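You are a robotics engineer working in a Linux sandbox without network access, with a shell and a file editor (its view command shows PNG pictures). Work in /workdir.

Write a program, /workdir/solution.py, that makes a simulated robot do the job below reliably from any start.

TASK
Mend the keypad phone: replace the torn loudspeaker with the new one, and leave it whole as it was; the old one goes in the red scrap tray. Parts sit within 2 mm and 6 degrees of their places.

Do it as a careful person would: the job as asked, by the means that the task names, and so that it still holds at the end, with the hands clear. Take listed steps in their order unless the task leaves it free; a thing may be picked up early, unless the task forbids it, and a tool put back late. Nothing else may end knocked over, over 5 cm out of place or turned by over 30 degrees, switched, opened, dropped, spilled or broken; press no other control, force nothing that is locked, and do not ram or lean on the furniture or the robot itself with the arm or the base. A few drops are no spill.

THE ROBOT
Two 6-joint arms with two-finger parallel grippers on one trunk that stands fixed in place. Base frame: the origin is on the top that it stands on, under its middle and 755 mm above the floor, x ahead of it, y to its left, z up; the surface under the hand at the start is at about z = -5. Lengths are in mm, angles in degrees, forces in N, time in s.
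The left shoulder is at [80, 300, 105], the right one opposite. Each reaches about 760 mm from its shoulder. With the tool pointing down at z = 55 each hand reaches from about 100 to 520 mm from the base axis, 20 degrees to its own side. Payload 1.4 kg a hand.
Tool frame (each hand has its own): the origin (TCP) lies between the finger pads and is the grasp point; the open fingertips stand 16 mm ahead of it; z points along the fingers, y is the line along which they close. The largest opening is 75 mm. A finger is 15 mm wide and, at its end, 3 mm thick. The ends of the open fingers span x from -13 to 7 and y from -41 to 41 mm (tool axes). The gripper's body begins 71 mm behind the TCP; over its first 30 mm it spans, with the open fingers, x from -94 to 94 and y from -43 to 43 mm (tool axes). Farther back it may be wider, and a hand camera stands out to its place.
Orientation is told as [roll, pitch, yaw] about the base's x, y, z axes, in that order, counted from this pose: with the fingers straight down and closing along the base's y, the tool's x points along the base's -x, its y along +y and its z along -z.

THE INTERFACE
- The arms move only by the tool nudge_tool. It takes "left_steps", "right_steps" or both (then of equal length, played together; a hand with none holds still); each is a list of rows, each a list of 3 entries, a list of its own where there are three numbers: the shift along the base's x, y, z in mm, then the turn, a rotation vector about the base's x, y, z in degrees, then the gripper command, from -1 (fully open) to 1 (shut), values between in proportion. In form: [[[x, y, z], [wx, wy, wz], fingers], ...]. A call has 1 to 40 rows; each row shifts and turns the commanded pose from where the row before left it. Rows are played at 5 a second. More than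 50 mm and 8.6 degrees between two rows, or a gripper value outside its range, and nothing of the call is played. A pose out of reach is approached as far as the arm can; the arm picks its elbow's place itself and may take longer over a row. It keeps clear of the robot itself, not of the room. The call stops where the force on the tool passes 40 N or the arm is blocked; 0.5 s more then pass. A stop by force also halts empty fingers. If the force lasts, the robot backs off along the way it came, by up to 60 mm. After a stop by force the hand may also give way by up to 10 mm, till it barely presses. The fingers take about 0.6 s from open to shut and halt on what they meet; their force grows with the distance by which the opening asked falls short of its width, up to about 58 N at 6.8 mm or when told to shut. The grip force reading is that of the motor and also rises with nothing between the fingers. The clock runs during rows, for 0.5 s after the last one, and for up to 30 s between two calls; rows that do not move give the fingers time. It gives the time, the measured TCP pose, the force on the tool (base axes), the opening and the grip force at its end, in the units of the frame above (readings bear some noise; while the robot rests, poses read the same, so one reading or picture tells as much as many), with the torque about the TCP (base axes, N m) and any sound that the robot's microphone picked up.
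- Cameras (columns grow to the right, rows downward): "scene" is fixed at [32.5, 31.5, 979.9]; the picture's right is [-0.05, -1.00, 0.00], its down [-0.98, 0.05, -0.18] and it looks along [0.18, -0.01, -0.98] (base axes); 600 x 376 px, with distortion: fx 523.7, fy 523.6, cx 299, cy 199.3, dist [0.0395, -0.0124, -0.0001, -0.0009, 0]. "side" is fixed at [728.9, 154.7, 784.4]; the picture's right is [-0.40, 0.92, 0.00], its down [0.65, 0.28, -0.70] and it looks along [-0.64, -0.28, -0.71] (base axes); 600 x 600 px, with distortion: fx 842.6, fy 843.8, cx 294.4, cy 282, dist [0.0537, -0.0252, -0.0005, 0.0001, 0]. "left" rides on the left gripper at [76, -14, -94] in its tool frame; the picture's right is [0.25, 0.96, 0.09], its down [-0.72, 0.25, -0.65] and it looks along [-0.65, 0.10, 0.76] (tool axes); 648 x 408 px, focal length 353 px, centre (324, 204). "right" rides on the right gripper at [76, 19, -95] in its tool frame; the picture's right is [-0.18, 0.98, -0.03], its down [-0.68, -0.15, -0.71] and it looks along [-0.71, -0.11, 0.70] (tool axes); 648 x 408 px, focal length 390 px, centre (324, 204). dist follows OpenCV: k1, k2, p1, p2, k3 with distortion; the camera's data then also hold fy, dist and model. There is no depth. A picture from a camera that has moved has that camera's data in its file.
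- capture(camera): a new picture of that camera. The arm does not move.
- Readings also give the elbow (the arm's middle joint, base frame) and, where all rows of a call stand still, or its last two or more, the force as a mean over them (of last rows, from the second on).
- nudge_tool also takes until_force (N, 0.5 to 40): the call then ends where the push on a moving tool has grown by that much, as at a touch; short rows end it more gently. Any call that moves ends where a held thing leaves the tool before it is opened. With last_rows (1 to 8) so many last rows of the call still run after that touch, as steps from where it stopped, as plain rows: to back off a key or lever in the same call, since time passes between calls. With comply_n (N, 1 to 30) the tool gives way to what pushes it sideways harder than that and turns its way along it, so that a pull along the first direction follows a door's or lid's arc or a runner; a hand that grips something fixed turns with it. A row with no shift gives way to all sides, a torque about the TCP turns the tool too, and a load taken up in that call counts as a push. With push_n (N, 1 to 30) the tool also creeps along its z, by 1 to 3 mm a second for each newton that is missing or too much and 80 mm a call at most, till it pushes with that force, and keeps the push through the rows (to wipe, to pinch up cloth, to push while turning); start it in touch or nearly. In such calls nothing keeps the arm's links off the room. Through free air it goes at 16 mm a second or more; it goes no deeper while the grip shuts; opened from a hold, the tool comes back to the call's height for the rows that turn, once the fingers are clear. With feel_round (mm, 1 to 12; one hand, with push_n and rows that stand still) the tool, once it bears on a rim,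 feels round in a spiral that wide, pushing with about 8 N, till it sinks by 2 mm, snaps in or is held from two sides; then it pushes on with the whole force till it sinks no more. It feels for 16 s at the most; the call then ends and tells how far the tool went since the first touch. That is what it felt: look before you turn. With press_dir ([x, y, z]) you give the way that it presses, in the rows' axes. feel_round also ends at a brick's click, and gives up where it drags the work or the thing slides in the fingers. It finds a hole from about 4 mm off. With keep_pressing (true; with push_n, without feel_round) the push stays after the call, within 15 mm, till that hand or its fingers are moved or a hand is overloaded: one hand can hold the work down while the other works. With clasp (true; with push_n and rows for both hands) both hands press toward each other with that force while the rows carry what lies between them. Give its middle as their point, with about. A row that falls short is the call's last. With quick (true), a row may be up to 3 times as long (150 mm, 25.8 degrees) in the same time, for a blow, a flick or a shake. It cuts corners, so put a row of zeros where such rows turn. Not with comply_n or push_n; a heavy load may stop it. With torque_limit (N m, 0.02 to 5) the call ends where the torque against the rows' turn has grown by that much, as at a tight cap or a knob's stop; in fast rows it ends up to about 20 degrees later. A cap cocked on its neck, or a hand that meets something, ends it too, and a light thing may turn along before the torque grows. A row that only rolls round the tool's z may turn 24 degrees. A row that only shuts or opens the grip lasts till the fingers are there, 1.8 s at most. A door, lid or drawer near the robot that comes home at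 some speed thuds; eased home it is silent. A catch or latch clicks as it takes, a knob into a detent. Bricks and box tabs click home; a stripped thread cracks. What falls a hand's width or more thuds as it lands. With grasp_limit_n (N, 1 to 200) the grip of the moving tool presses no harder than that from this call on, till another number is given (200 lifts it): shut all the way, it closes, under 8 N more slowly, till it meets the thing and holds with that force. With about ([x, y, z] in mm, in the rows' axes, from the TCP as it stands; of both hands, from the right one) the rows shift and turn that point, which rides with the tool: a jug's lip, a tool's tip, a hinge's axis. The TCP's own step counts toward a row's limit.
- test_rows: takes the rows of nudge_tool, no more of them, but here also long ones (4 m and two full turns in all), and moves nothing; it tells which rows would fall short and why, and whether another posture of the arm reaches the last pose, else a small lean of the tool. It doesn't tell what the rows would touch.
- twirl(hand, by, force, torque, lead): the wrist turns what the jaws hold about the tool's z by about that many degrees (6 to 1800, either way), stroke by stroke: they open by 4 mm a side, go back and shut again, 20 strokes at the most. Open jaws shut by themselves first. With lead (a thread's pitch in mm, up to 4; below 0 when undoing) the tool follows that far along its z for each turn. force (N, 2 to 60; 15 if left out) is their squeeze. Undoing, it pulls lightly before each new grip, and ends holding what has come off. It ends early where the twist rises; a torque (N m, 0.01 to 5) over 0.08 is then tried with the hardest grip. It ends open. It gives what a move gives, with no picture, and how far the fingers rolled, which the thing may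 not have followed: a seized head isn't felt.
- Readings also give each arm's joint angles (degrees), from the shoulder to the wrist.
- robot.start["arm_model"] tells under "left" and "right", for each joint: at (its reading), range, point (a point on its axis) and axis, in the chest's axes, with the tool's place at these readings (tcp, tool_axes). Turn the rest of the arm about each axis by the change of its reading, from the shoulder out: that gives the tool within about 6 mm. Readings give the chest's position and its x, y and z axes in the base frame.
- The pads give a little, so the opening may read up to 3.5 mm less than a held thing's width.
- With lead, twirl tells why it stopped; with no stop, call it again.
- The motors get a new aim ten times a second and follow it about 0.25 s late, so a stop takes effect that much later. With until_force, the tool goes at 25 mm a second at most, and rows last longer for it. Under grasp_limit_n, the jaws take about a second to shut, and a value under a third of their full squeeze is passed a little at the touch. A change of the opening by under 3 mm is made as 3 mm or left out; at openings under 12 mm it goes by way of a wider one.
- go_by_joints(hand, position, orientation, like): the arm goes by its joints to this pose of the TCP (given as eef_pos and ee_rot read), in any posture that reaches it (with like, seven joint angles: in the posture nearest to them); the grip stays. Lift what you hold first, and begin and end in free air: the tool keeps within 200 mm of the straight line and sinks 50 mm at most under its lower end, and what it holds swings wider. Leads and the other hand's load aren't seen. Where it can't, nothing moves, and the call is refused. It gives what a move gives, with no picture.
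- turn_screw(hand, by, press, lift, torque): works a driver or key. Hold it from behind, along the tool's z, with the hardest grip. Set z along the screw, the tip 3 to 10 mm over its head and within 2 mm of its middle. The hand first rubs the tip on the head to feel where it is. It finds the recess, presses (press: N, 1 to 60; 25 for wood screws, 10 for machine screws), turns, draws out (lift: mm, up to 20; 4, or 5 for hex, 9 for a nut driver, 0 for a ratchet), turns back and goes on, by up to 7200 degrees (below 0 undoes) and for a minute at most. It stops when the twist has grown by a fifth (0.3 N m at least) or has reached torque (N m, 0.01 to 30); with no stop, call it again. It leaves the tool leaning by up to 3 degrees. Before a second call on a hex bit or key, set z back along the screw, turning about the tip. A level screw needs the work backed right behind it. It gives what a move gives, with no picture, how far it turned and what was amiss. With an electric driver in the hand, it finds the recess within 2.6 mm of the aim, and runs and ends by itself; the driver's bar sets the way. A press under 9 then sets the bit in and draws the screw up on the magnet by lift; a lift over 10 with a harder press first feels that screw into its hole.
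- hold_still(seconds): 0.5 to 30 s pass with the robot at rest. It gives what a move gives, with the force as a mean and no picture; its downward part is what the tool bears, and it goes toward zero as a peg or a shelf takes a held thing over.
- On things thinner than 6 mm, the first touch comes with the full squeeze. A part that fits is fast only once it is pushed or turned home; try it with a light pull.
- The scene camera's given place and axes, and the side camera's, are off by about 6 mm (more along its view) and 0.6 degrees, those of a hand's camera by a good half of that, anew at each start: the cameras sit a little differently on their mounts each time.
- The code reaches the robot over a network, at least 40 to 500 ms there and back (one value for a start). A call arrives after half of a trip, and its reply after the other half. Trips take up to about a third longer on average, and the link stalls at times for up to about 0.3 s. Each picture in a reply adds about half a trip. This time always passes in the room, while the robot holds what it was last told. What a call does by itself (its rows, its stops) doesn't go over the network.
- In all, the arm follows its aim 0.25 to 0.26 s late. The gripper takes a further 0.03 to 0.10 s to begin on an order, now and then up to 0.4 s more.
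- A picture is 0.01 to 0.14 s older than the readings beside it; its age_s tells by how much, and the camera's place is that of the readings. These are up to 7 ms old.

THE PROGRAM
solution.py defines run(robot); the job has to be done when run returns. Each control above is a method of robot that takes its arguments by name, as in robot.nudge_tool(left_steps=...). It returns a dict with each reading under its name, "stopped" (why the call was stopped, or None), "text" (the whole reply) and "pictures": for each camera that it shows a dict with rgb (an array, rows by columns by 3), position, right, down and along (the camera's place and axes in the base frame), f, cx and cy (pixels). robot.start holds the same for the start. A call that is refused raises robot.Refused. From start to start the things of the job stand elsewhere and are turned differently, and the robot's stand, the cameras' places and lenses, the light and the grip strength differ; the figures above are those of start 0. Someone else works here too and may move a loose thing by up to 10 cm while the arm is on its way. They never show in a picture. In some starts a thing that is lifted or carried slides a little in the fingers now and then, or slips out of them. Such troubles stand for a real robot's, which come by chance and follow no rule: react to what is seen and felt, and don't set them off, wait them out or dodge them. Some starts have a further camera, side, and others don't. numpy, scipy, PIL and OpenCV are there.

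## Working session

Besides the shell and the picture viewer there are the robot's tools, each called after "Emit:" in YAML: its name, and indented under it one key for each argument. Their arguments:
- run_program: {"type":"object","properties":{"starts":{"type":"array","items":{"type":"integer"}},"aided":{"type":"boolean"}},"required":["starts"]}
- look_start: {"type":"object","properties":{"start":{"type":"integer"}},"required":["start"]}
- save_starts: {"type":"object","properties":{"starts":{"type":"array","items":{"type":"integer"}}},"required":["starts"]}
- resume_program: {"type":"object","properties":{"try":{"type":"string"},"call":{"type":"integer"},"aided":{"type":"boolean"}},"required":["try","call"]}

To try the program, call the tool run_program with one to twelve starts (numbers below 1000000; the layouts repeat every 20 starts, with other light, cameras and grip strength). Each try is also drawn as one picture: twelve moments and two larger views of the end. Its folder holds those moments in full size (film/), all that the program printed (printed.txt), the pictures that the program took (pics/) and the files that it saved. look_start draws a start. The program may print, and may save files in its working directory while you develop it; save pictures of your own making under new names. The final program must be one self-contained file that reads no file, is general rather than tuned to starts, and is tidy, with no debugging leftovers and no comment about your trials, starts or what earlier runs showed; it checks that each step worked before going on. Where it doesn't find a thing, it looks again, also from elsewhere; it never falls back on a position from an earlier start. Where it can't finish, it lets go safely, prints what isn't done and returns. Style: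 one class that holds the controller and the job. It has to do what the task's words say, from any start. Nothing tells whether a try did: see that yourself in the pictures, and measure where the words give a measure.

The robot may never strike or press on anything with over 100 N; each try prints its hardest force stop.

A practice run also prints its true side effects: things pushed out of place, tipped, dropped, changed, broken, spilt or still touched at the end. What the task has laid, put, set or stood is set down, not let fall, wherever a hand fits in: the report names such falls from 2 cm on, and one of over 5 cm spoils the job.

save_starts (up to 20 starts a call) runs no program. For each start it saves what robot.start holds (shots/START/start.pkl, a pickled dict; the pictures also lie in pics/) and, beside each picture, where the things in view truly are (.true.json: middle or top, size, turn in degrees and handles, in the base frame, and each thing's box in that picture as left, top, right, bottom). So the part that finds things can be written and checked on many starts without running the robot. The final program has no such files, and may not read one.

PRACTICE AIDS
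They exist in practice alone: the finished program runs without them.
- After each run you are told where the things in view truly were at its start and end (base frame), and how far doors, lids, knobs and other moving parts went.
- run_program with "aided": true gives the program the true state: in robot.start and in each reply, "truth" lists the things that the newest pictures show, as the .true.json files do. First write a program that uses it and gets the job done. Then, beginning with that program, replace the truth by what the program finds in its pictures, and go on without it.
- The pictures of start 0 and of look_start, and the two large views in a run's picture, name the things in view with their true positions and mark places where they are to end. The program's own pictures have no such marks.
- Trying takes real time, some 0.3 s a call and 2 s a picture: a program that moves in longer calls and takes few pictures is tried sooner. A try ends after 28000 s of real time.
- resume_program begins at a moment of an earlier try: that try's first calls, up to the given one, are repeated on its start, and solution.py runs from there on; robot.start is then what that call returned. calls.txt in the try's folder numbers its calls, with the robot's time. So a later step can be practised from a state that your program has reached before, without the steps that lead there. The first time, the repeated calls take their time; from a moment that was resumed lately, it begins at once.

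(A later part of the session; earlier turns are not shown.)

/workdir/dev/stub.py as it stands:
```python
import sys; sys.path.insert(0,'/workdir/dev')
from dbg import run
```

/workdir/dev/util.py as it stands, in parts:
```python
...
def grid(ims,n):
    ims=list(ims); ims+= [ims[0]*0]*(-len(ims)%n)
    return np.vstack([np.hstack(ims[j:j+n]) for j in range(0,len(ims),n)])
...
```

Emit:
run_program:
  starts: [20,101,102,103,104,105,106,107,108,109,110,111]

```text
start 20: the program ran to its end; ended at 365 s after 334 calls; force stops 0; side effects: none; picture: runs/020_start20/film.png
truly, at the start (base frame, mm): new loudspeaker middle [205.0, -163.0, 11.0], turned -94.0 degrees; phone body middle [257.0, -40.0, 21.0], turned -94.0 degrees; back cover middle [257.0, -40.0, 28.0], turned -94.0 degrees; red scrap tray top [301.0, -170.0, 5.0], turned -94.0 degrees; parcel scale tare button middle [475.0, -275.0, 14.0], slid to -0.0 (shut 0.0, open 2.0); bare phone case middle [332.0, 355.0, 1.0], turned -90.0 degrees; empty yellow-topped sleeve middle [316.0, 244.0, -4.0]; sponge middle [256.0, -308.0, 11.0]; scrap tray middle [301.0, -170.0, 12.0], turned -94.0 degrees; parcel scale middle [575.0, -295.0, 4.0], turned -134.0 degrees; bare phone case middle [308.0, 465.0, 1.0], turned -96.0 degrees; curing lamp start key middle [518.0, -89.0, 58.0], slid to -0.0 (shut 0.0, open 2.0); sealer arm middle [579.0, 470.0, 147.0], turned to -20.0 degrees (shut -20.0, open 0.0); heat sealer middle [583.0, 382.0, 52.0], turned -94.0 degrees; print key middle [563.0, 93.0, 78.0], slid to -0.0 (shut 0.0, open 2.0); label printer middle [584.0, 119.0, 36.0], turned -94.0 degrees
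truly, at the end (base frame, mm): new loudspeaker middle [278.0, -41.0, 26.0], turned -94.0 degrees; phone battery middle [232.0, -38.0, 27.0], turned -94.0 degrees; phone body middle [257.0, -40.0, 21.0], turned -94.0 degrees; speaker shield middle [286.0, -42.0, 28.0], turned -94.0 degrees; back cover middle [257.0, -40.0, 28.0], turned -94.0 degrees; torn loudspeaker middle [304.0, -173.0, 8.0], turned -94.0 degrees; red scrap tray top [301.0, -170.0, 5.0], turned -94.0 degrees; parcel scale tare button middle [475.0, -275.0, 14.0], slid to -0.0 (shut 0.0, open 2.0); bare phone case middle [332.0, 355.0, 1.0], turned -90.0 degrees; empty yellow-topped sleeve middle [316.0, 244.0, -4.0]; sponge middle [256.0, -308.0, 11.0]; scrap tray middle [301.0, -170.0, 12.0], turned -94.0 degrees; parcel scale middle [575.0, -295.0, 4.0], turned -134.0 degrees; bare phone case middle [308.0, 465.0, 1.0], turned -96.0 degrees; curing lamp start key middle [518.0, -89.0, 58.0], slid to -0.0 (shut 0.0, open 2.0); sealer arm middle [579.0, 470.0, 147.0], turned to -20.0 degrees (shut -20.0, open 0.0)
truly, parts that move: parcel scale tare button slides from 0 (shut) to 2 (open) mm: -0 at the start, -0 to -0 on the way, -0 at the end; curing lamp start key slides from 0 (shut) to 2 (open) mm: -0 at the start, -0 to -0 on the way, -0 at the end; sealer arm turns from -20 (shut) to 0 (open) degrees: -20 at the start, -20 to -20 on the way, -20 at the end; print key slides from 0 (shut) to 2 (open) mm: -0 at the start, -0 to -0 on the way, -0 at the end; label printer lid turns from 0 (shut) to 105 (open) degrees: -0 at the start, -0 to -0 on the way, -0 at the end; curing lamp drawer slides from 0 (shut) to 175 (open) mm: 0 at the start, 0 to 0 on the way, 0 at the end
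The phone is mended.

start 101: the program ran to its end; ended at 357 s after 328 calls; force stops 0; side effects: none; picture: runs/020_start101/film.png
truly, at the start (base frame, mm): new loudspeaker middle [231.0, -162.0, 13.0], turned -87.0 degrees; phone body middle [267.0, -34.0, 22.0], turned -87.0 degrees; back cover middle [267.0, -34.0, 30.0], turned -87.0 degrees; red scrap tray top [327.0, -157.0, 6.0], turned -87.0 degrees; sponge middle [299.0, -281.0, 13.0]; empty yellow-topped sleeve middle [293.0, 274.0, -2.0]; scrap tray middle [327.0, -157.0, 13.0], turned -87.0 degrees; parcel scale tare button middle [544.0, -226.0, 15.0], slid to -0.0 (shut 0.0, open 2.0); bare phone case middle [276.0, 395.0, 2.0], turned -86.0 degrees; print key middle [556.0, 153.0, 79.0], slid to -0.0 (shut 0.0, open 2.0); label printer middle [574.0, 182.0, 37.0], turned -87.0 degrees; label printer lid middle [623.0, 184.0, 83.0], turned to -0.0 degrees (shut 0.0, open 105.0); label roll middle [623.0, 184.0, 43.0], turned -87.0 degrees; bare phone case middle [251.0, 490.0, 2.0], turned -88.0 degrees; sealer arm middle [526.0, 530.0, 148.0], turned to -20.0 degrees (shut -20.0, open 0.0); heat sealer middle [541.0, 443.0, 54.0], turned -87.0 degrees
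truly, at the end (base frame, mm): new loudspeaker middle [288.0, -33.0, 28.0], turned -87.0 degrees; phone body middle [267.0, -34.0, 22.0], turned -87.0 degrees; back cover middle [267.0, -34.0, 30.0], turned -87.0 degrees; torn loudspeaker middle [330.0, -158.0, 9.0], turned -87.0 degrees; red scrap tray top [327.0, -157.0, 6.0], turned -87.0 degrees; sponge middle [299.0, -281.0, 13.0]; empty yellow-topped sleeve middle [293.0, 274.0, -2.0]; scrap tray middle [327.0, -157.0, 13.0], turned -87.0 degrees; parcel scale tare button middle [544.0, -226.0, 15.0], slid to -0.0 (shut 0.0, open 2.0); bare phone case middle [276.0, 395.0, 2.0], turned -86.0 degrees; print key middle [556.0, 153.0, 79.0], slid to -0.0 (shut 0.0, open 2.0); label printer middle [574.0, 182.0, 37.0], turned -87.0 degrees; label printer lid middle [623.0, 184.0, 83.0], turned to -0.0 degrees (shut 0.0, open 105.0); label roll middle [623.0, 184.0, 43.0], turned -87.0 degrees; sealer arm middle [526.0, 530.0, 148.0], turned to -20.0 degrees (shut -20.0, open 0.0); bare phone case middle [251.0, 490.0, 2.0], turned -88.0 degrees
truly, parts that move: parcel scale tare button slides from 0 (shut) to 2 (open) mm: -0 at the start, -0 to -0 on the way, -0 at the end; print key slides from 0 (shut) to 2 (open) mm: -0 at the start, -0 to -0 on the way, -0 at the end; label printer lid turns from 0 (shut) to 105 (open) degrees: -0 at the start, -0 to -0 on the way, -0 at the end; sealer arm turns from -20 (shut) to 0 (open) degrees: -20 at the start, -20 to -20 on the way, -20 at the end; curing lamp start key slides from 0 (shut) to 2 (open) mm: -0 at the start, -0 to -0 on the way, -0 at the end; curing lamp drawer slides from 0 (shut) to 175 (open) mm: 0 at the start, 0 to 0 on the way, 0 at the end
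The phone is mended.

start 102: the program ran to its end; ended at 332 s after 336 calls; force stops 0; side effects: none; picture: runs/020_start102/film.png
truly, at the start (base frame, mm): new loudspeaker middle [211.0, -200.0, 11.0], turned -86.0 degrees; phone body middle [250.0, -50.0, 22.0], turned -86.0 degrees; back cover middle [250.0, -50.0, 31.0], turned -86.0 degrees; red scrap tray top [322.0, -191.0, 3.0], turned -86.0 degrees; sponge middle [294.0, -315.0, 8.0]; scrap tray middle [322.0, -191.0, 10.0], turned -86.0 degrees; empty yellow-topped sleeve middle [272.0, 240.0, -6.0]; parcel scale tare button middle [547.0, -274.0, 11.0], slid to -0.0 (shut 0.0, open 2.0); bare phone case middle [237.0, 348.0, -2.0], turned -86.0 degrees; sealer time dial middle [341.0, 491.0, 26.0], turned to -45.0 degrees (shut -45.0, open 45.0); print key middle [539.0, 127.0, 75.0], slid to -0.0 (shut 0.0, open 2.0); sealer arm middle [498.0, 503.0, 144.0], turned to -20.0 degrees (shut -20.0, open 0.0); label printer middle [556.0, 156.0, 33.0], turned -86.0 degrees; heat sealer middle [515.0, 416.0, 50.0], turned -86.0 degrees; label printer lid middle [604.0, 160.0, 78.0], turned to -0.0 degrees (shut 0.0, open 105.0); bare phone case middle [231.0, 458.0, -2.0], turned -88.0 degrees
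truly, at the end (base frame, mm): new loudspeaker middle [273.0, -48.0, 29.0], turned -86.0 degrees; phone body middle [250.0, -50.0, 22.0], turned -86.0 degrees; back cover middle [250.0, -50.0, 31.0], turned -86.0 degrees; torn loudspeaker middle [323.0, -192.0, 6.0], turned -80.0 degrees; red scrap tray top [322.0, -191.0, 3.0], turned -86.0 degrees; sponge middle [294.0, -315.0, 8.0]; scrap tray middle [322.0, -191.0, 10.0], turned -86.0 degrees; empty yellow-topped sleeve middle [272.0, 240.0, -6.0]; parcel scale tare button middle [547.0, -274.0, 11.0], slid to -0.0 (shut 0.0, open 2.0); bare phone case middle [237.0, 348.0, -2.0], turned -86.0 degrees; sealer time dial middle [341.0, 491.0, 26.0], turned to -45.0 degrees (shut -45.0, open 45.0); print key middle [539.0, 127.0, 75.0], slid to -0.0 (shut 0.0, open 2.0); sealer arm middle [498.0, 503.0, 144.0], turned to -20.0 degrees (shut -20.0, open 0.0); label printer middle [556.0, 156.0, 33.0], turned -86.0 degrees; heat sealer middle [515.0, 416.0, 50.0], turned -86.0 degrees; label printer lid middle [604.0, 160.0, 78.0], turned to -0.0 degrees (shut 0.0, open 105.0)
truly, parts that move: parcel scale tare button slides from 0 (shut) to 2 (open) mm: -0 at the start, -0 to -0 on the way, -0 at the end; sealer time dial turns from -45 (shut) to 45 (open) degrees: -45 at the start, -45 to -45 on the way, -45 at the end; print key slides from 0 (shut) to 2 (open) mm: -0 at the start, -0 to -0 on the way, -0 at the end; sealer arm turns from -20 (shut) to 0 (open) degrees: -20 at the start, -20 to -20 on the way, -20 at the end; label printer lid turns from 0 (shut) to 105 (open) degrees: -0 at the start, -0 to -0 on the way, -0 at the end; curing lamp start key slides from 0 (shut) to 2 (open) mm: -0 at the start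, -0 to -0 on the way, -0 at the end; curing lamp drawer slides from 0 (shut) to 175 (open) mm: 0 at the start, 0 to 0 on the way, 0 at the end
The phone is mended.

start 103: the program ran to its end; ended at 361 s after 389 calls; force stops 0; side effects: none; picture: runs/020_start103/film.png
truly, at the start (base frame, mm): new loudspeaker middle [219.0, -122.0, 8.0], turned -83.0 degrees; phone body middle [246.0, 11.0, 17.0], turned -83.0 degrees; back cover middle [246.0, 11.0, 25.0], turned -83.0 degrees; red scrap tray top [316.0, -110.0, 1.0], turned -83.0 degrees; print key middle [522.0, 225.0, 74.0], slid to -0.0 (shut 0.0, open 2.0); sponge middle [298.0, -228.0, 7.0]; label printer middle [538.0, 255.0, 32.0], turned -83.0 degrees; empty yellow-topped sleeve middle [251.0, 326.0, -7.0]; label printer lid middle [586.0, 261.0, 77.0], turned to -0.0 degrees (shut 0.0, open 105.0); label roll middle [586.0, 261.0, 38.0], turned -83.0 degrees; parcel scale tare button middle [548.0, -192.0, 10.0], slid to -0.0 (shut 0.0, open 2.0); scrap tray middle [316.0, -110.0, 8.0], turned -83.0 degrees; curing lamp drawer middle [538.0, 73.0, 4.0], slid to 0.0 (shut 0.0, open 175.0); curing lamp start key middle [513.0, 38.0, 54.0], slid to -0.0 (shut 0.0, open 2.0); curing lamp middle [573.0, 78.0, 22.0], turned -83.0 degrees; label printer cord middle [673.0, 307.0, 7.0]
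truly, at the end (base frame, mm): new loudspeaker middle [267.0, 14.0, 23.0], turned -83.0 degrees; phone body middle [246.0, 11.0, 17.0], turned -83.0 degrees; back cover middle [246.0, 11.0, 25.0], turned -83.0 degrees; torn loudspeaker middle [318.0, -112.0, 4.0], turned -84.0 degrees; red scrap tray top [316.0, -110.0, 1.0], turned -83.0 degrees; print key middle [522.0, 225.0, 74.0], slid to -0.0 (shut 0.0, open 2.0); sponge middle [298.0, -228.0, 7.0]; label printer middle [538.0, 255.0, 32.0], turned -83.0 degrees; empty yellow-topped sleeve middle [251.0, 326.0, -7.0]; label printer lid middle [586.0, 261.0, 77.0], turned to -0.0 degrees (shut 0.0, open 105.0); parcel scale tare button middle [548.0, -192.0, 10.0], slid to -0.0 (shut 0.0, open 2.0); scrap tray middle [316.0, -110.0, 8.0], turned -83.0 degrees; curing lamp drawer middle [538.0, 73.0, 4.0], slid to 0.0 (shut 0.0, open 175.0); curing lamp start key middle [513.0, 38.0, 54.0], slid to -0.0 (shut 0.0, open 2.0); curing lamp middle [573.0, 78.0, 22.0], turned -83.0 degrees; label printer cord middle [673.0, 307.0, 7.0]
truly, parts that move: print key slides from 0 (shut) to 2 (open) mm: -0 at the start, -0 to -0 on the way, -0 at the end; label printer lid turns from 0 (shut) to 105 (open) degrees: -0 at the start, -0 to -0 on the way, -0 at the end; parcel scale tare button slides from 0 (shut) to 2 (open) mm: -0 at the start, -0 to -0 on the way, -0 at the end; curing lamp drawer slides from 0 (shut) to 175 (open) mm: 0 at the start, 0 to 0 on the way, 0 at the end; curing lamp start key slides from 0 (shut) to 2 (open) mm: -0 at the start, -0 to -0 on the way, -0 at the end
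The phone is mended.

start 104: the program ran to its end; ended at 432 s after 337 calls; force stops 0; side effects: none; picture: runs/020_start104/film.png
truly, at the start (base frame, mm): new loudspeaker middle [225.0, -93.0, 15.0], turned -82.0 degrees; phone body middle [251.0, 50.0, 25.0], turned -82.0 degrees; back cover middle [251.0, 50.0, 34.0], turned -82.0 degrees; red scrap tray top [328.0, -78.0, 8.0], turned -82.0 degrees; print key middle [518.0, 233.0, 80.0], slid to -0.0 (shut 0.0, open 2.0); sponge middle [293.0, -219.0, 13.0]; parcel scale tare button middle [531.0, -264.0, 16.0], slid to -0.0 (shut 0.0, open 2.0); label printer middle [533.0, 263.0, 38.0], turned -83.0 degrees; label printer lid middle [582.0, 269.0, 83.0], turned to -0.0 degrees (shut 0.0, open 105.0); empty yellow-topped sleeve middle [246.0, 334.0, -1.0]; label roll middle [582.0, 269.0, 44.0], turned -83.0 degrees; parcel scale middle [598.0, -187.0, 6.0], turned -74.0 degrees; scrap tray middle [328.0, -78.0, 15.0], turned -82.0 degrees; bare phone case middle [201.0, 445.0, 3.0], turned -74.0 degrees; curing lamp drawer middle [533.0, 82.0, 11.0], slid to 0.0 (shut 0.0, open 175.0); curing lamp start key middle [508.0, 47.0, 60.0], slid to -0.0 (shut 0.0, open 2.0)
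truly, at the end (base frame, mm): new loudspeaker middle [273.0, 52.0, 32.0], turned -82.0 degrees; phone body middle [251.0, 50.0, 25.0], turned -82.0 degrees; back cover middle [251.0, 50.0, 34.0], turned -81.0 degrees; torn loudspeaker middle [332.0, -81.0, 11.0], turned -81.0 degrees; red scrap tray top [328.0, -77.0, 8.0], turned -82.0 degrees; print key middle [518.0, 233.0, 80.0], slid to -0.0 (shut 0.0, open 2.0); sponge middle [293.0, -219.0, 13.0]; parcel scale tare button middle [531.0, -264.0, 16.0], slid to -0.0 (shut 0.0, open 2.0); label printer middle [533.0, 263.0, 38.0], turned -83.0 degrees; empty yellow-topped sleeve middle [246.0, 334.0, -1.0]; label printer lid middle [582.0, 269.0, 83.0], turned to -0.0 degrees (shut 0.0, open 105.0); parcel scale middle [598.0, -187.0, 6.0], turned -74.0 degrees; scrap tray middle [328.0, -77.0, 15.0], turned -82.0 degrees; bare phone case middle [201.0, 445.0, 3.0], turned -74.0 degrees; curing lamp drawer middle [533.0, 82.0, 11.0], slid to 0.0 (shut 0.0, open 175.0); curing lamp start key middle [508.0, 47.0, 60.0], slid to -0.0 (shut 0.0, open 2.0)
truly, parts that move: print key slides from 0 (shut) to 2 (open) mm: -0 at the start, -0 to -0 on the way, -0 at the end; parcel scale tare button slides from 0 (shut) to 2 (open) mm: -0 at the start, -0 to -0 on the way, -0 at the end; label printer lid turns from 0 (shut) to 105 (open) degrees: -0 at the start, -0 to -0 on the way, -0 at the end; curing lamp drawer slides from 0 (shut) to 175 (open) mm: 0 at the start, 0 to 0 on the way, 0 at the end; curing lamp start key slides from 0 (shut) to 2 (open) mm: -0 at the start, -0 to -0 on the way, -0 at the end
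The phone is mended.

start 105: the program ran to its end; ended at 347 s after 324 calls; force stops 0; side effects: none; picture: runs/020_start105/film.png
truly, at the start (base frame, mm): new loudspeaker middle [197.0, -198.0, 9.0], turned -96.0 degrees; phone body middle [257.0, -70.0, 20.0], turned -96.0 degrees; back cover middle [257.0, -70.0, 27.0], turned -96.0 degrees; red scrap tray top [299.0, -209.0, 2.0], turned -96.0 degrees; bare phone case middle [318.0, 339.0, -2.0], turned -92.0 degrees; empty yellow-topped sleeve middle [328.0, 212.0, -6.0]; parcel scale tare button middle [495.0, -369.0, 11.0], slid to -0.0 (shut 0.0, open 2.0); scrap tray middle [299.0, -209.0, 9.0], turned -96.0 degrees; sealer time dial middle [442.0, 446.0, 26.0], turned to -45.0 degrees (shut -45.0, open 45.0); sponge middle [249.0, -337.0, 8.0]; bare phone case middle [296.0, 441.0, -2.0], turned -96.0 degrees; curing lamp start key middle [518.0, -127.0, 55.0], slid to -0.0 (shut 0.0, open 2.0); parcel scale middle [589.0, -328.0, 1.0], turned -99.0 degrees; sealer arm middle [598.0, 429.0, 144.0], turned to -20.0 degrees (shut -20.0, open 0.0); heat sealer middle [599.0, 341.0, 50.0], turned -96.0 degrees; bare phone case middle [338.0, 528.0, -2.0], turned -93.0 degrees
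truly, at the end (base frame, mm): new loudspeaker middle [279.0, -72.0, 26.0], turned -84.0 degrees; phone body middle [257.0, -70.0, 20.0], turned -96.0 degrees; speaker shield middle [287.0, -73.0, 27.0], turned -96.0 degrees; back cover middle [257.0, -70.0, 27.0], turned -96.0 degrees; torn loudspeaker middle [302.0, -209.0, 6.0], turned -97.0 degrees; red scrap tray top [299.0, -209.0, 2.0], turned -96.0 degrees; bare phone case middle [318.0, 339.0, -2.0], turned -92.0 degrees; empty yellow-topped sleeve middle [328.0, 212.0, -6.0]; parcel scale tare button middle [495.0, -369.0, 11.0], slid to -0.0 (shut 0.0, open 2.0); scrap tray middle [299.0, -209.0, 9.0], turned -96.0 degrees; sponge middle [249.0, -337.0, 8.0]; bare phone case middle [296.0, 441.0, -2.0], turned -96.0 degrees; curing lamp start key middle [518.0, -127.0, 55.0], slid to -0.0 (shut 0.0, open 2.0); parcel scale middle [589.0, -328.0, 1.0], turned -99.0 degrees; sealer arm middle [598.0, 429.0, 144.0], turned to -20.0 degrees (shut -20.0, open 0.0); heat sealer middle [599.0, 341.0, 50.0], turned -96.0 degrees
truly, parts that move: parcel scale tare button slides from 0 (shut) to 2 (open) mm: -0 at the start, -0 to -0 on the way, -0 at the end; sealer time dial turns from -45 (shut) to 45 (open) degrees: -45 at the start, -45 to -45 on the way, -45 at the end; curing lamp start key slides from 0 (shut) to 2 (open) mm: -0 at the start, -0 to -0 on the way, -0 at the end; sealer arm turns from -20 (shut) to 0 (open) degrees: -20 at the start, -20 to -20 on the way, -20 at the end; print key slides from 0 (shut) to 2 (open) mm: -0 at the start, -0 to -0 on the way, -0 at the end; curing lamp drawer slides from 0 (shut) to 175 (open) mm: 0 at the start, 0 to 0 on the way, 0 at the end; label printer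 lid turns from 0 (shut) to 105 (open) degrees: -0 at the start, -0 to -0 on the way, -0 at the end
The phone is mended.

start 106: the program ran to its end; ended at 362 s after 171 calls; force stops 0; side effects: none; picture: runs/020_start106/film.png
truly, at the start (base frame, mm): new loudspeaker middle [179.0, -139.0, 19.0], turned -85.0 degrees; phone body middle [216.0, 11.0, 30.0], turned -85.0 degrees; back cover middle [216.0, 11.0, 38.0], turned -85.0 degrees; red scrap tray top [290.0, -129.0, 10.0], turned -85.0 degrees; print key middle [504.0, 191.0, 82.0], slid to -0.0 (shut 0.0, open 2.0); label printer middle [520.0, 220.0, 41.0], turned -85.0 degrees; sponge middle [263.0, -253.0, 16.0]; label printer lid middle [569.0, 225.0, 86.0], turned to -0.0 degrees (shut 0.0, open 105.0); empty yellow-topped sleeve middle [236.0, 302.0, 1.0]; label roll middle [569.0, 225.0, 46.0], turned -85.0 degrees; parcel scale tare button middle [505.0, -165.0, 19.0], slid to -0.0 (shut 0.0, open 2.0); scrap tray middle [290.0, -129.0, 18.0], turned -85.0 degrees; bare phone case middle [191.0, 411.0, 5.0], turned -92.0 degrees; parcel scale middle [606.0, -180.0, 9.0], turned -131.0 degrees; label printer cord middle [658.0, 268.0, 16.0]; heat sealer middle [477.0, 480.0, 57.0], turned -85.0 degrees
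truly, at the end (base frame, mm): new loudspeaker middle [179.0, -139.0, 19.0], turned -85.0 degrees; phone battery middle [187.0, 8.0, 37.0], turned -85.0 degrees; phone body middle [216.0, 11.0, 30.0], turned -85.0 degrees; speaker shield middle [249.0, 14.0, 38.0], turned -85.0 degrees; back cover middle [220.0, 67.0, 35.0], turned -85.0 degrees; red scrap tray top [290.0, -129.0, 10.0], turned -85.0 degrees; print key middle [504.0, 191.0, 82.0], slid to -0.0 (shut 0.0, open 2.0); sponge middle [263.0, -253.0, 16.0]; label printer middle [520.0, 220.0, 41.0], turned -85.0 degrees; label printer lid middle [569.0, 225.0, 86.0], turned to -0.0 degrees (shut 0.0, open 105.0); empty yellow-topped sleeve middle [236.0, 302.0, 1.0]; label roll middle [569.0, 225.0, 46.0], turned -85.0 degrees; parcel scale tare button middle [505.0, -165.0, 19.0], slid to -0.0 (shut 0.0, open 2.0); scrap tray middle [290.0, -129.0, 18.0], turned -85.0 degrees; bare phone case middle [191.0, 411.0, 5.0], turned -92.0 degrees; parcel scale middle [606.0, -180.0, 9.0], turned -131.0 degrees
truly, parts that move: print key slides from 0 (shut) to 2 (open) mm: -0 at the start, -0 to -0 on the way, -0 at the end; label printer lid turns from 0 (shut) to 105 (open) degrees: -0 at the start, -0 to -0 on the way, -0 at the end; parcel scale tare button slides from 0 (shut) to 2 (open) mm: -0 at the start, -0 to -0 on the way, -0 at the end; sealer arm turns from -20 (shut) to 0 (open) degrees: -20 at the start, -20 to -20 on the way, -20 at the end; sealer time dial turns from -45 (shut) to 45 (open) degrees: -45 at the start, -45 to -45 on the way, -45 at the end; curing lamp start key slides from 0 (shut) to 2 (open) mm: -0 at the start, -0 to -0 on the way, -0 at the end; curing lamp drawer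 slides from 0 (shut) to 175 (open) mm: 0 at the start, 0 to 0 on the way, 0 at the end
Trying again: the left arm was stopped.
Trying again: the back cover is not to be seen.
Trying again: the back cover is not to be seen.
Trying again: the back cover is not to be seen.
Trying again: the back cover is not to be seen.
Trying again: the back cover is not to be seen.
Trying again: the back cover is not to be seen.
Trying again: the back cover is not to be seen.
Giving up: the back cover does not go to its place.
Not done: take off the back cover; take off the shield; scrap the torn loudspeaker; put in the new loudspeaker; put back the shield; put back the back cover

start 107: the program ran to its end; ended at 372 s after 340 calls; force stops 0; side effects: none; picture: runs/020_start107/film.png
truly, at the start (base frame, mm): new loudspeaker middle [215.0, -137.0, 12.0], turned -88.0 degrees; phone body middle [252.0, -9.0, 21.0], turned -88.0 degrees; back cover middle [252.0, -9.0, 29.0], turned -88.0 degrees; red scrap tray top [311.0, -133.0, 5.0], turned -88.0 degrees; parcel scale tare button middle [471.0, -276.0, 15.0], slid to -0.0 (shut 0.0, open 2.0); empty yellow-topped sleeve middle [285.0, 297.0, -3.0]; sponge middle [257.0, -257.0, 12.0]; bare phone case middle [291.0, 415.0, 1.0], turned -84.0 degrees; print key middle [541.0, 160.0, 78.0], slid to -0.0 (shut 0.0, open 2.0); parcel scale middle [558.0, -222.0, 5.0], turned -91.0 degrees; scrap tray middle [311.0, -133.0, 12.0], turned -88.0 degrees; label printer middle [560.0, 188.0, 37.0], turned -91.0 degrees; label printer lid middle [609.0, 187.0, 82.0], turned to -0.0 degrees (shut 0.0, open 105.0); label roll middle [609.0, 187.0, 42.0], turned -91.0 degrees; sealer arm middle [534.0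, 538.0, 148.0], turned to -20.0 degrees (shut -20.0, open 0.0); bare phone case middle [250.0, 509.0, 1.0], turned -85.0 degrees
truly, at the end (base frame, mm): new loudspeaker middle [273.0, -9.0, 27.0], turned -88.0 degrees; phone body middle [252.0, -9.0, 21.0], turned -88.0 degrees; back cover middle [252.0, -9.0, 29.0], turned -88.0 degrees; torn loudspeaker middle [315.0, -135.0, 8.0], turned -88.0 degrees; red scrap tray top [311.0, -133.0, 5.0], turned -88.0 degrees; parcel scale tare button middle [471.0, -276.0, 15.0], slid to -0.0 (shut 0.0, open 2.0); empty yellow-topped sleeve middle [285.0, 297.0, -3.0]; sponge middle [257.0, -257.0, 12.0]; bare phone case middle [291.0, 415.0, 1.0], turned -84.0 degrees; print key middle [541.0, 160.0, 78.0], slid to -0.0 (shut 0.0, open 2.0); parcel scale middle [558.0, -222.0, 5.0], turned -91.0 degrees; scrap tray middle [311.0, -133.0, 12.0], turned -88.0 degrees; label printer middle [560.0, 188.0, 37.0], turned -91.0 degrees; label printer lid middle [609.0, 187.0, 82.0], turned to -0.0 degrees (shut 0.0, open 105.0); label roll middle [609.0, 187.0, 42.0], turned -91.0 degrees; bare phone case middle [250.0, 509.0, 1.0], turned -85.0 degrees
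truly, parts that move: parcel scale tare button slides from 0 (shut) to 2 (open) mm: -0 at the start, -0 to -0 on the way, -0 at the end; print key slides from 0 (shut) to 2 (open) mm: -0 at the start, -0 to -0 on the way, -0 at the end; label printer lid turns from 0 (shut) to 105 (open) degrees: -0 at the start, -0 to -0 on the way, -0 at the end; sealer arm turns from -20 (shut) to 0 (open) degrees: -20 at the start, -20 to -20 on the way, -20 at the end; curing lamp start key slides from 0 (shut) to 2 (open) mm: -0 at the start, -0 to -0 on the way, -0 at the end; curing lamp drawer slides from 0 (shut) to 175 (open) mm: 0 at the start, 0 to 0 on the way, 0 at the end
The phone is mended.

start 108: the program ran to its end; ended at 403 s after 341 calls; force stops 0; side effects: none; picture: runs/020_start108/film.png
truly, at the start (base frame, mm): new loudspeaker middle [223.0, -220.0, 10.0], turned -88.0 degrees; phone body middle [262.0, -91.0, 20.0], turned -88.0 degrees; back cover middle [262.0, -91.0, 27.0], turned -88.0 degrees; red scrap tray top [320.0, -217.0, 4.0], turned -88.0 degrees; parcel scale tare button middle [506.0, -305.0, 13.0], slid to -0.0 (shut 0.0, open 2.0); scrap tray middle [320.0, -217.0, 11.0], turned -88.0 degrees; bare phone case middle [287.0, 335.0, -1.0], turned -88.0 degrees; sponge middle [280.0, -337.0, 10.0]; empty yellow-topped sleeve middle [288.0, 218.0, -5.0]; sealer time dial middle [370.0, 465.0, 28.0], turned to -45.0 degrees (shut -45.0, open 45.0); sealer arm middle [528.0, 468.0, 146.0], turned to -20.0 degrees (shut -20.0, open 0.0); bare phone case middle [259.0, 438.0, -1.0], turned -91.0 degrees; heat sealer middle [540.0, 381.0, 51.0], turned -89.0 degrees; parcel scale middle [597.0, -260.0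, 3.0], turned -97.0 degrees; curing lamp start key middle [520.0, -94.0, 56.0], slid to -0.0 (shut 0.0, open 2.0); print key middle [548.0, 91.0, 76.0], slid to -0.0 (shut 0.0, open 2.0)
truly, at the end (base frame, mm): new loudspeaker middle [283.0, -90.0, 26.0], turned -88.0 degrees; phone body middle [262.0, -91.0, 20.0], turned -88.0 degrees; back cover middle [262.0, -91.0, 27.0], turned -88.0 degrees; torn loudspeaker middle [322.0, -214.0, 7.0], turned -86.0 degrees; red scrap tray top [320.0, -213.0, 4.0], turned -88.0 degrees; parcel scale tare button middle [506.0, -305.0, 13.0], slid to -0.0 (shut 0.0, open 2.0); scrap tray middle [320.0, -213.0, 11.0], turned -88.0 degrees; bare phone case middle [287.0, 335.0, -1.0], turned -88.0 degrees; sponge middle [280.0, -337.0, 10.0]; empty yellow-topped sleeve middle [288.0, 218.0, -5.0]; bare phone case middle [259.0, 438.0, -1.0], turned -91.0 degrees; heat sealer middle [540.0, 381.0, 51.0], turned -89.0 degrees; parcel scale middle [597.0, -260.0, 3.0], turned -97.0 degrees; curing lamp start key middle [520.0, -94.0, 56.0], slid to -0.0 (shut 0.0, open 2.0); repair board middle [302.0, -90.0, 6.0], turned -88.0 degrees; print key middle [548.0, 91.0, 76.0], slid to -0.0 (shut 0.0, open 2.0)
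truly, parts that move: parcel scale tare button slides from 0 (shut) to 2 (open) mm: -0 at the start, -0 to -0 on the way, -0 at the end; sealer time dial turns from -45 (shut) to 45 (open) degrees: -45 at the start, -45 to -45 on the way, -45 at the end; sealer arm turns from -20 (shut) to 0 (open) degrees: -20 at the start, -20 to -20 on the way, -20 at the end; curing lamp start key slides from 0 (shut) to 2 (open) mm: -0 at the start, -0 to -0 on the way, -0 at the end; print key slides from 0 (shut) to 2 (open) mm: -0 at the start, -0 to -0 on the way, -0 at the end; curing lamp drawer slides from 0 (shut) to 175 (open) mm: 0 at the start, 0 to 0 on the way, 0 at the end; label printer lid turns from 0 (shut) to 105 (open) degrees: -0 at the start, -0 to -0 on the way, -0 at the end
The phone is mended.

start 109: the program ran to its end; ended at 363 s after 344 calls; force stops 0; side effects: none; picture: runs/020_start109/film.png
truly, at the start (base frame, mm): new loudspeaker middle [173.0, -134.0, 9.0], turned -92.0 degrees; phone body middle [221.0, -11.0, 18.0], turned -92.0 degrees; back cover middle [221.0, -11.0, 26.0], turned -92.0 degrees; red scrap tray top [269.0, -138.0, 2.0], turned -92.0 degrees; parcel scale tare button middle [495.0, -347.0, 12.0], slid to -0.0 (shut 0.0, open 2.0); empty yellow-topped sleeve middle [275.0, 269.0, -6.0]; parcel scale middle [534.0, -252.0, 2.0], turned -55.0 degrees; bare phone case middle [260.0, 395.0, -2.0], turned -90.0 degrees; sponge middle [212.0, -283.0, 9.0]; print key middle [521.0, 116.0, 75.0], slid to -0.0 (shut 0.0, open 2.0); sealer time dial middle [381.0, 506.0, 27.0], turned to -45.0 degrees (shut -45.0, open 45.0); scrap tray middle [269.0, -138.0, 10.0], turned -92.0 degrees;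 label printer middle [542.0, 143.0, 34.0], turned -94.0 degrees; sealer arm middle [538.0, 494.0, 145.0], turned to -20.0 degrees (shut -20.0, open 0.0); curing lamp start key middle [475.0, -65.0, 55.0], slid to -0.0 (shut 0.0, open 2.0); label printer lid middle [591.0, 139.0, 79.0], turned to -0.0 degrees (shut 0.0, open 105.0)
truly, at the end (base frame, mm): new loudspeaker middle [242.0, -12.0, 24.0], turned -93.0 degrees; phone battery middle [196.0, -10.0, 24.0], turned -92.0 degrees; phone body middle [221.0, -11.0, 18.0], turned -92.0 degrees; speaker shield middle [250.0, -12.0, 25.0], turned -93.0 degrees; back cover middle [221.0, -11.0, 26.0], turned -92.0 degrees; torn loudspeaker middle [273.0, -142.0, 6.0], turned -94.0 degrees; red scrap tray top [269.0, -138.0, 2.0], turned -92.0 degrees; parcel scale tare button middle [495.0, -347.0, 12.0], slid to -0.0 (shut 0.0, open 2.0); empty yellow-topped sleeve middle [275.0, 269.0, -6.0]; parcel scale middle [534.0, -252.0, 2.0], turned -55.0 degrees; bare phone case middle [260.0, 395.0, -2.0], turned -90.0 degrees; sponge middle [212.0, -283.0, 9.0]; print key middle [521.0, 116.0, 75.0], slid to -0.0 (shut 0.0, open 2.0); sealer time dial middle [381.0, 506.0, 27.0], turned to -45.0 degrees (shut -45.0, open 45.0); scrap tray middle [269.0, -138.0, 10.0], turned -92.0 degrees; label printer middle [542.0, 143.0, 34.0], turned -94.0 degrees
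truly, parts that move: parcel scale tare button slides from 0 (shut) to 2 (open) mm: -0 at the start, -0 to -0 on the way, -0 at the end; print key slides from 0 (shut) to 2 (open) mm: -0 at the start, -0 to -0 on the way, -0 at the end; sealer time dial turns from -45 (shut) to 45 (open) degrees: -45 at the start, -45 to -45 on the way, -45 at the end; sealer arm turns from -20 (shut) to 0 (open) degrees: -20 at the start, -20 to -20 on the way, -20 at the end; curing lamp start key slides from 0 (shut) to 2 (open) mm: -0 at the start, -0 to -0 on the way, -0 at the end; label printer lid turns from 0 (shut) to 105 (open) degrees: -0 at the start, -0 to -0 on the way, -0 at the end; curing lamp drawer slides from 0 (shut) to 175 (open) mm: 0 at the start, 0 to 0 on the way, 0 at the end
The phone is mended.

start 110: the program ran to its end; ended at 368 s after 325 calls; force stops 0; side effects: none; picture: runs/020_start110/film.png
truly, at the start (base frame, mm): new loudspeaker middle [245.0, -207.0, 11.0], turned -89.0 degrees; phone body middle [289.0, -73.0, 22.0], turned -89.0 degrees; back cover middle [289.0, -73.0, 29.0], turned -89.0 degrees; red scrap tray top [348.0, -206.0, 4.0], turned -89.0 degrees; sponge middle [314.0, -340.0, 10.0]; scrap tray middle [348.0, -206.0, 10.0], turned -89.0 degrees; empty yellow-topped sleeve middle [325.0, 216.0, -4.0]; bare phone case middle [299.0, 340.0, 0.0], turned -85.0 degrees; sealer time dial middle [409.0, 462.0, 28.0], turned to -45.0 degrees (shut -45.0, open 45.0); bare phone case middle [298.0, 435.0, 0.0], turned -91.0 degrees; sealer arm middle [567.0, 464.0, 146.0], turned to -20.0 degrees (shut -20.0, open 0.0); parcel scale tare button middle [607.0, -385.0, 13.0], slid to -0.0 (shut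 0.0, open 2.0); heat sealer middle [579.0, 377.0, 52.0], turned -89.0 degrees; curing lamp start key middle [555.0, -98.0, 57.0], slid to -0.0 (shut 0.0, open 2.0); repair board middle [331.0, -72.0, 7.0], turned -89.0 degrees; bare phone case middle [297.0, 530.0, 0.0], turned -86.0 degrees
truly, at the end (base frame, mm): new loudspeaker middle [311.0, -72.0, 27.0], turned -89.0 degrees; phone body middle [289.0, -73.0, 22.0], turned -89.0 degrees; back cover middle [289.0, -73.0, 29.0], turned -89.0 degrees; torn loudspeaker middle [346.0, -209.0, 7.0], turned -88.0 degrees; red scrap tray top [348.0, -206.0, 4.0], turned -89.0 degrees; sponge middle [314.0, -340.0, 10.0]; scrap tray middle [348.0, -206.0, 10.0], turned -89.0 degrees; empty yellow-topped sleeve middle [325.0, 216.0, -4.0]; bare phone case middle [299.0, 340.0, 0.0], turned -85.0 degrees; bare phone case middle [298.0, 435.0, 0.0], turned -91.0 degrees; sealer arm middle [567.0, 464.0, 146.0], turned to -20.0 degrees (shut -20.0, open 0.0); parcel scale tare button middle [607.0, -385.0, 13.0], slid to -0.0 (shut 0.0, open 2.0); heat sealer middle [579.0, 377.0, 52.0], turned -89.0 degrees; curing lamp start key middle [555.0, -98.0, 57.0], slid to -0.0 (shut 0.0, open 2.0); repair board middle [331.0, -72.0, 7.0], turned -89.0 degrees; bare phone case middle [297.0, 530.0, 0.0], turned -86.0 degrees
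truly, parts that move: sealer time dial turns from -45 (shut) to 45 (open) degrees: -45 at the start, -45 to -45 on the way, -45 at the end; sealer arm turns from -20 (shut) to 0 (open) degrees: -20 at the start, -20 to -20 on the way, -20 at the end; parcel scale tare button slides from 0 (shut) to 2 (open) mm: -0 at the start, -0 to -0 on the way, -0 at the end; curing lamp start key slides from 0 (shut) to 2 (open) mm: -0 at the start, -0 to -0 on the way, -0 at the end; curing lamp drawer slides from 0 (shut) to 175 (open) mm: 0 at the start, 0 to 0 on the way, 0 at the end; print key slides from 0 (shut) to 2 (open) mm: -0 at the start, -0 to -0 on the way, -0 at the end; label printer lid turns from 0 (shut) to 105 (open) degrees: -0 at the start, -0 to -0 on the way, -0 at the end
The phone is mended.

start 111: the program ran to its end; ended at 315 s after 325 calls; force stops 0; side effects: none; picture: runs/020_start111/film.png
truly, at the start (base frame, mm): new loudspeaker middle [169.0, -208.0, 12.0], turned -90.0 degrees; phone body middle [219.0, -63.0, 23.0], turned -90.0 degrees; back cover middle [219.0, -63.0, 31.0], turned -90.0 degrees; red scrap tray top [280.0, -209.0, 3.0], turned -90.0 degrees; scrap tray middle [280.0, -209.0, 10.0], turned -90.0 degrees; empty yellow-topped sleeve middle [265.0, 225.0, -6.0]; sponge middle [242.0, -330.0, 9.0]; sealer time dial middle [353.0, 469.0, 27.0], turned to -45.0 degrees (shut -45.0, open 45.0); bare phone case middle [241.0, 350.0, -2.0], turned -86.0 degrees; sealer arm middle [511.0, 469.0, 145.0], turned to -20.0 degrees (shut -20.0, open 0.0); parcel scale middle [576.0, -287.0, 2.0], turned -35.0 degrees; heat sealer middle [521.0, 381.0, 50.0], turned -90.0 degrees; parcel scale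 tare button middle [572.0, -389.0, 12.0], slid to -0.0 (shut 0.0, open 2.0); curing lamp start key middle [489.0, -93.0, 55.0], slid to -0.0 (shut 0.0, open 2.0); print key middle [521.0, 91.0, 75.0], slid to -0.0 (shut 0.0, open 2.0); bare phone case middle [241.0, 445.0, -2.0], turned -92.0 degrees
truly, at the end (base frame, mm): new loudspeaker middle [244.0, -63.0, 29.0], turned -90.0 degrees; phone battery middle [190.0, -63.0, 30.0], turned -90.0 degrees; phone body middle [219.0, -63.0, 23.0], turned -90.0 degrees; speaker shield middle [252.0, -63.0, 31.0], turned -90.0 degrees; back cover middle [219.0, -63.0, 31.0], turned -90.0 degrees; torn loudspeaker middle [282.0, -209.0, 7.0], turned -90.0 degrees; red scrap tray top [280.0, -209.0, 3.0], turned -90.0 degrees; scrap tray middle [280.0, -209.0, 10.0], turned -90.0 degrees; empty yellow-topped sleeve middle [265.0, 225.0, -6.0]; sponge middle [242.0, -330.0, 9.0]; sealer time dial middle [353.0, 469.0, 27.0], turned to -45.0 degrees (shut -45.0, open 45.0); bare phone case middle [241.0, 350.0, -2.0], turned -86.0 degrees; parcel scale middle [576.0, -287.0, 2.0], turned -35.0 degrees; sealer arm middle [511.0, 469.0, 145.0], turned to -20.0 degrees (shut -20.0, open 0.0); heat sealer middle [521.0, 381.0, 50.0], turned -90.0 degrees; parcel scale tare button middle [572.0, -389.0, 12.0], slid to -0.0 (shut 0.0, open 2.0)
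truly, parts that move: sealer time dial turns from -45 (shut) to 45 (open) degrees: -45 at the start, -45 to -45 on the way, -45 at the end; sealer arm turns from -20 (shut) to 0 (open) degrees: -20 at the start, -20 to -20 on the way, -20 at the end; parcel scale tare button slides from 0 (shut) to 2 (open) mm: -0 at the start, -0 to -0 on the way, -0 at the end; curing lamp start key slides from 0 (shut) to 2 (open) mm: -0 at the start, -0 to -0 on the way, -0 at the end; print key slides from 0 (shut) to 2 (open) mm: -0 at the start, -0 to -0 on the way, -0 at the end; label printer lid turns from 0 (shut) to 105 (open) degrees: -0 at the start, -0 to -0 on the way, -0 at the end; curing lamp drawer slides from 0 (shut) to 175 (open) mm: 0 at the start, 0 to 0 on the way, 0 at the end
The phone is mended.
```

```bash
cd /workdir; sed -n 38,85p runs/020_start106/calls.txt | cut -c1-260; ls runs/020_start106/pics | grep png | head -40 | tr '\n' ' '
```

```text
38 47.1 s nudge_tool
39 48.1 s nudge_tool
40 48.2 s capture
41 49.6 s nudge_tool
42 51.1 s nudge_tool
43 51.2 s capture
44 52.8 s nudge_tool
45 53.6 s nudge_tool
46 54.4 s nudge_tool
47 54.5 s capture
48 55.6 s nudge_tool
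49 57.0 s nudge_tool
50 57.8 s nudge_tool
51 58.6 s nudge_tool
52 60.2 s nudge_tool
53 60.3 s capture
54 61.9 s nudge_tool
55 63.0 s nudge_tool
56 64.0 s nudge_tool
57 65.0 s nudge_tool
58 66.0 s nudge_tool
59 67.0 s nudge_tool
60 68.0 s nudge_tool
61 68.9 s nudge_tool
62 69.0 s capture
63 71.8 s nudge_tool
64 73.3 s nudge_tool
65 74.6 s nudge_tool
66 75.9 s nudge_tool
67 76.0 s capture
68 81.8 s nudge_tool
69 82.0 s capture
70 88.1 s nudge_tool
71 88.2 s capture
72 94.7 s nudge_tool
73 94.8 s capture
74 101.2 s nudge_tool
75 101.3 s capture
76 107.4 s nudge_tool
77 107.5 s capture
78 112.8 s nudge_tool
79 113.6 s nudge_tool
80 115.2 s nudge_tool
81 115.3 s capture
82 120.6 s nudge_tool
83 120.7 s capture
84 126.7 s nudge_tool
85 127.5 s nudge_tool
000_left.png 000_right.png 000_scene.png 000_side.png 001_scene.png 003_right.png 004_right.png 007_right.png 009_right.png 020_right.png 029_left.png 030_left.png 032_left.png 034_left.png 047_left.png 051_left.png 055_left.png 062_left.png 073_left.png 079_left.png 082_left.png 085_left.png 088_left.png 091_left.png 094_left.png 099_left.png 102_left.png 106_left.png 108_left.png 111_left.png 113_left.png 118_left.png 121_left.png 124_left.png 127_left.png 130_left.png 133_left.png 137_left.png 140_left.png 142_left.png 
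```

View /workdir/runs/020_start106/film.png

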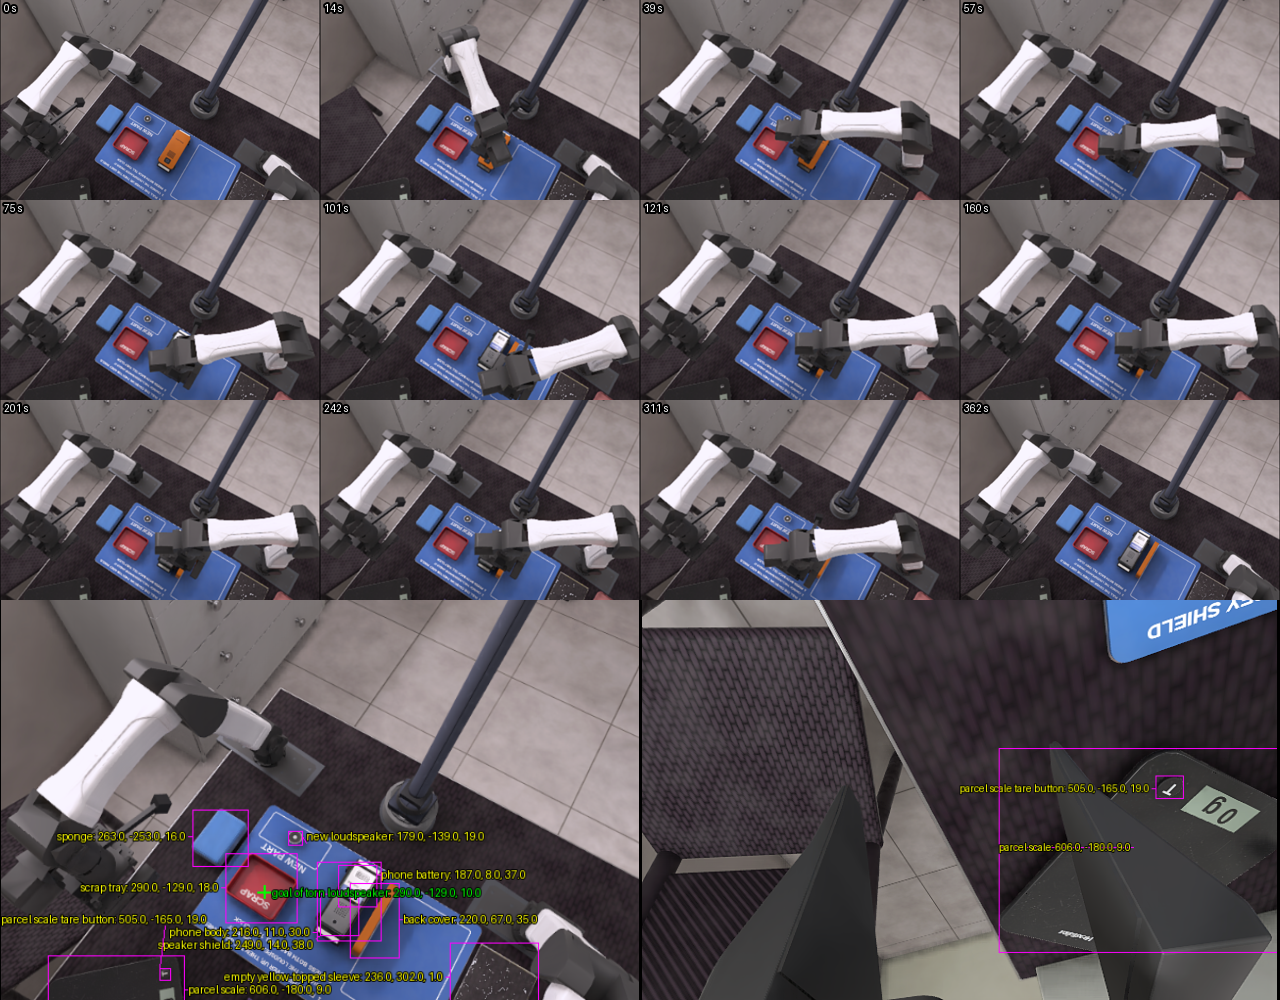

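```bash
cd /workdir; cp dev/stub.py solution.py; cd dev; python - <<'E'
import cv2
from util import grid
ims=[cv2.imread(f'../runs/020_start106/pics/{n}_left.png') for n in ('062','073','079','082','085','088')]
cv2.imwrite('../view/a.png',grid(ims,3))
E
```

```text
(no output)
```

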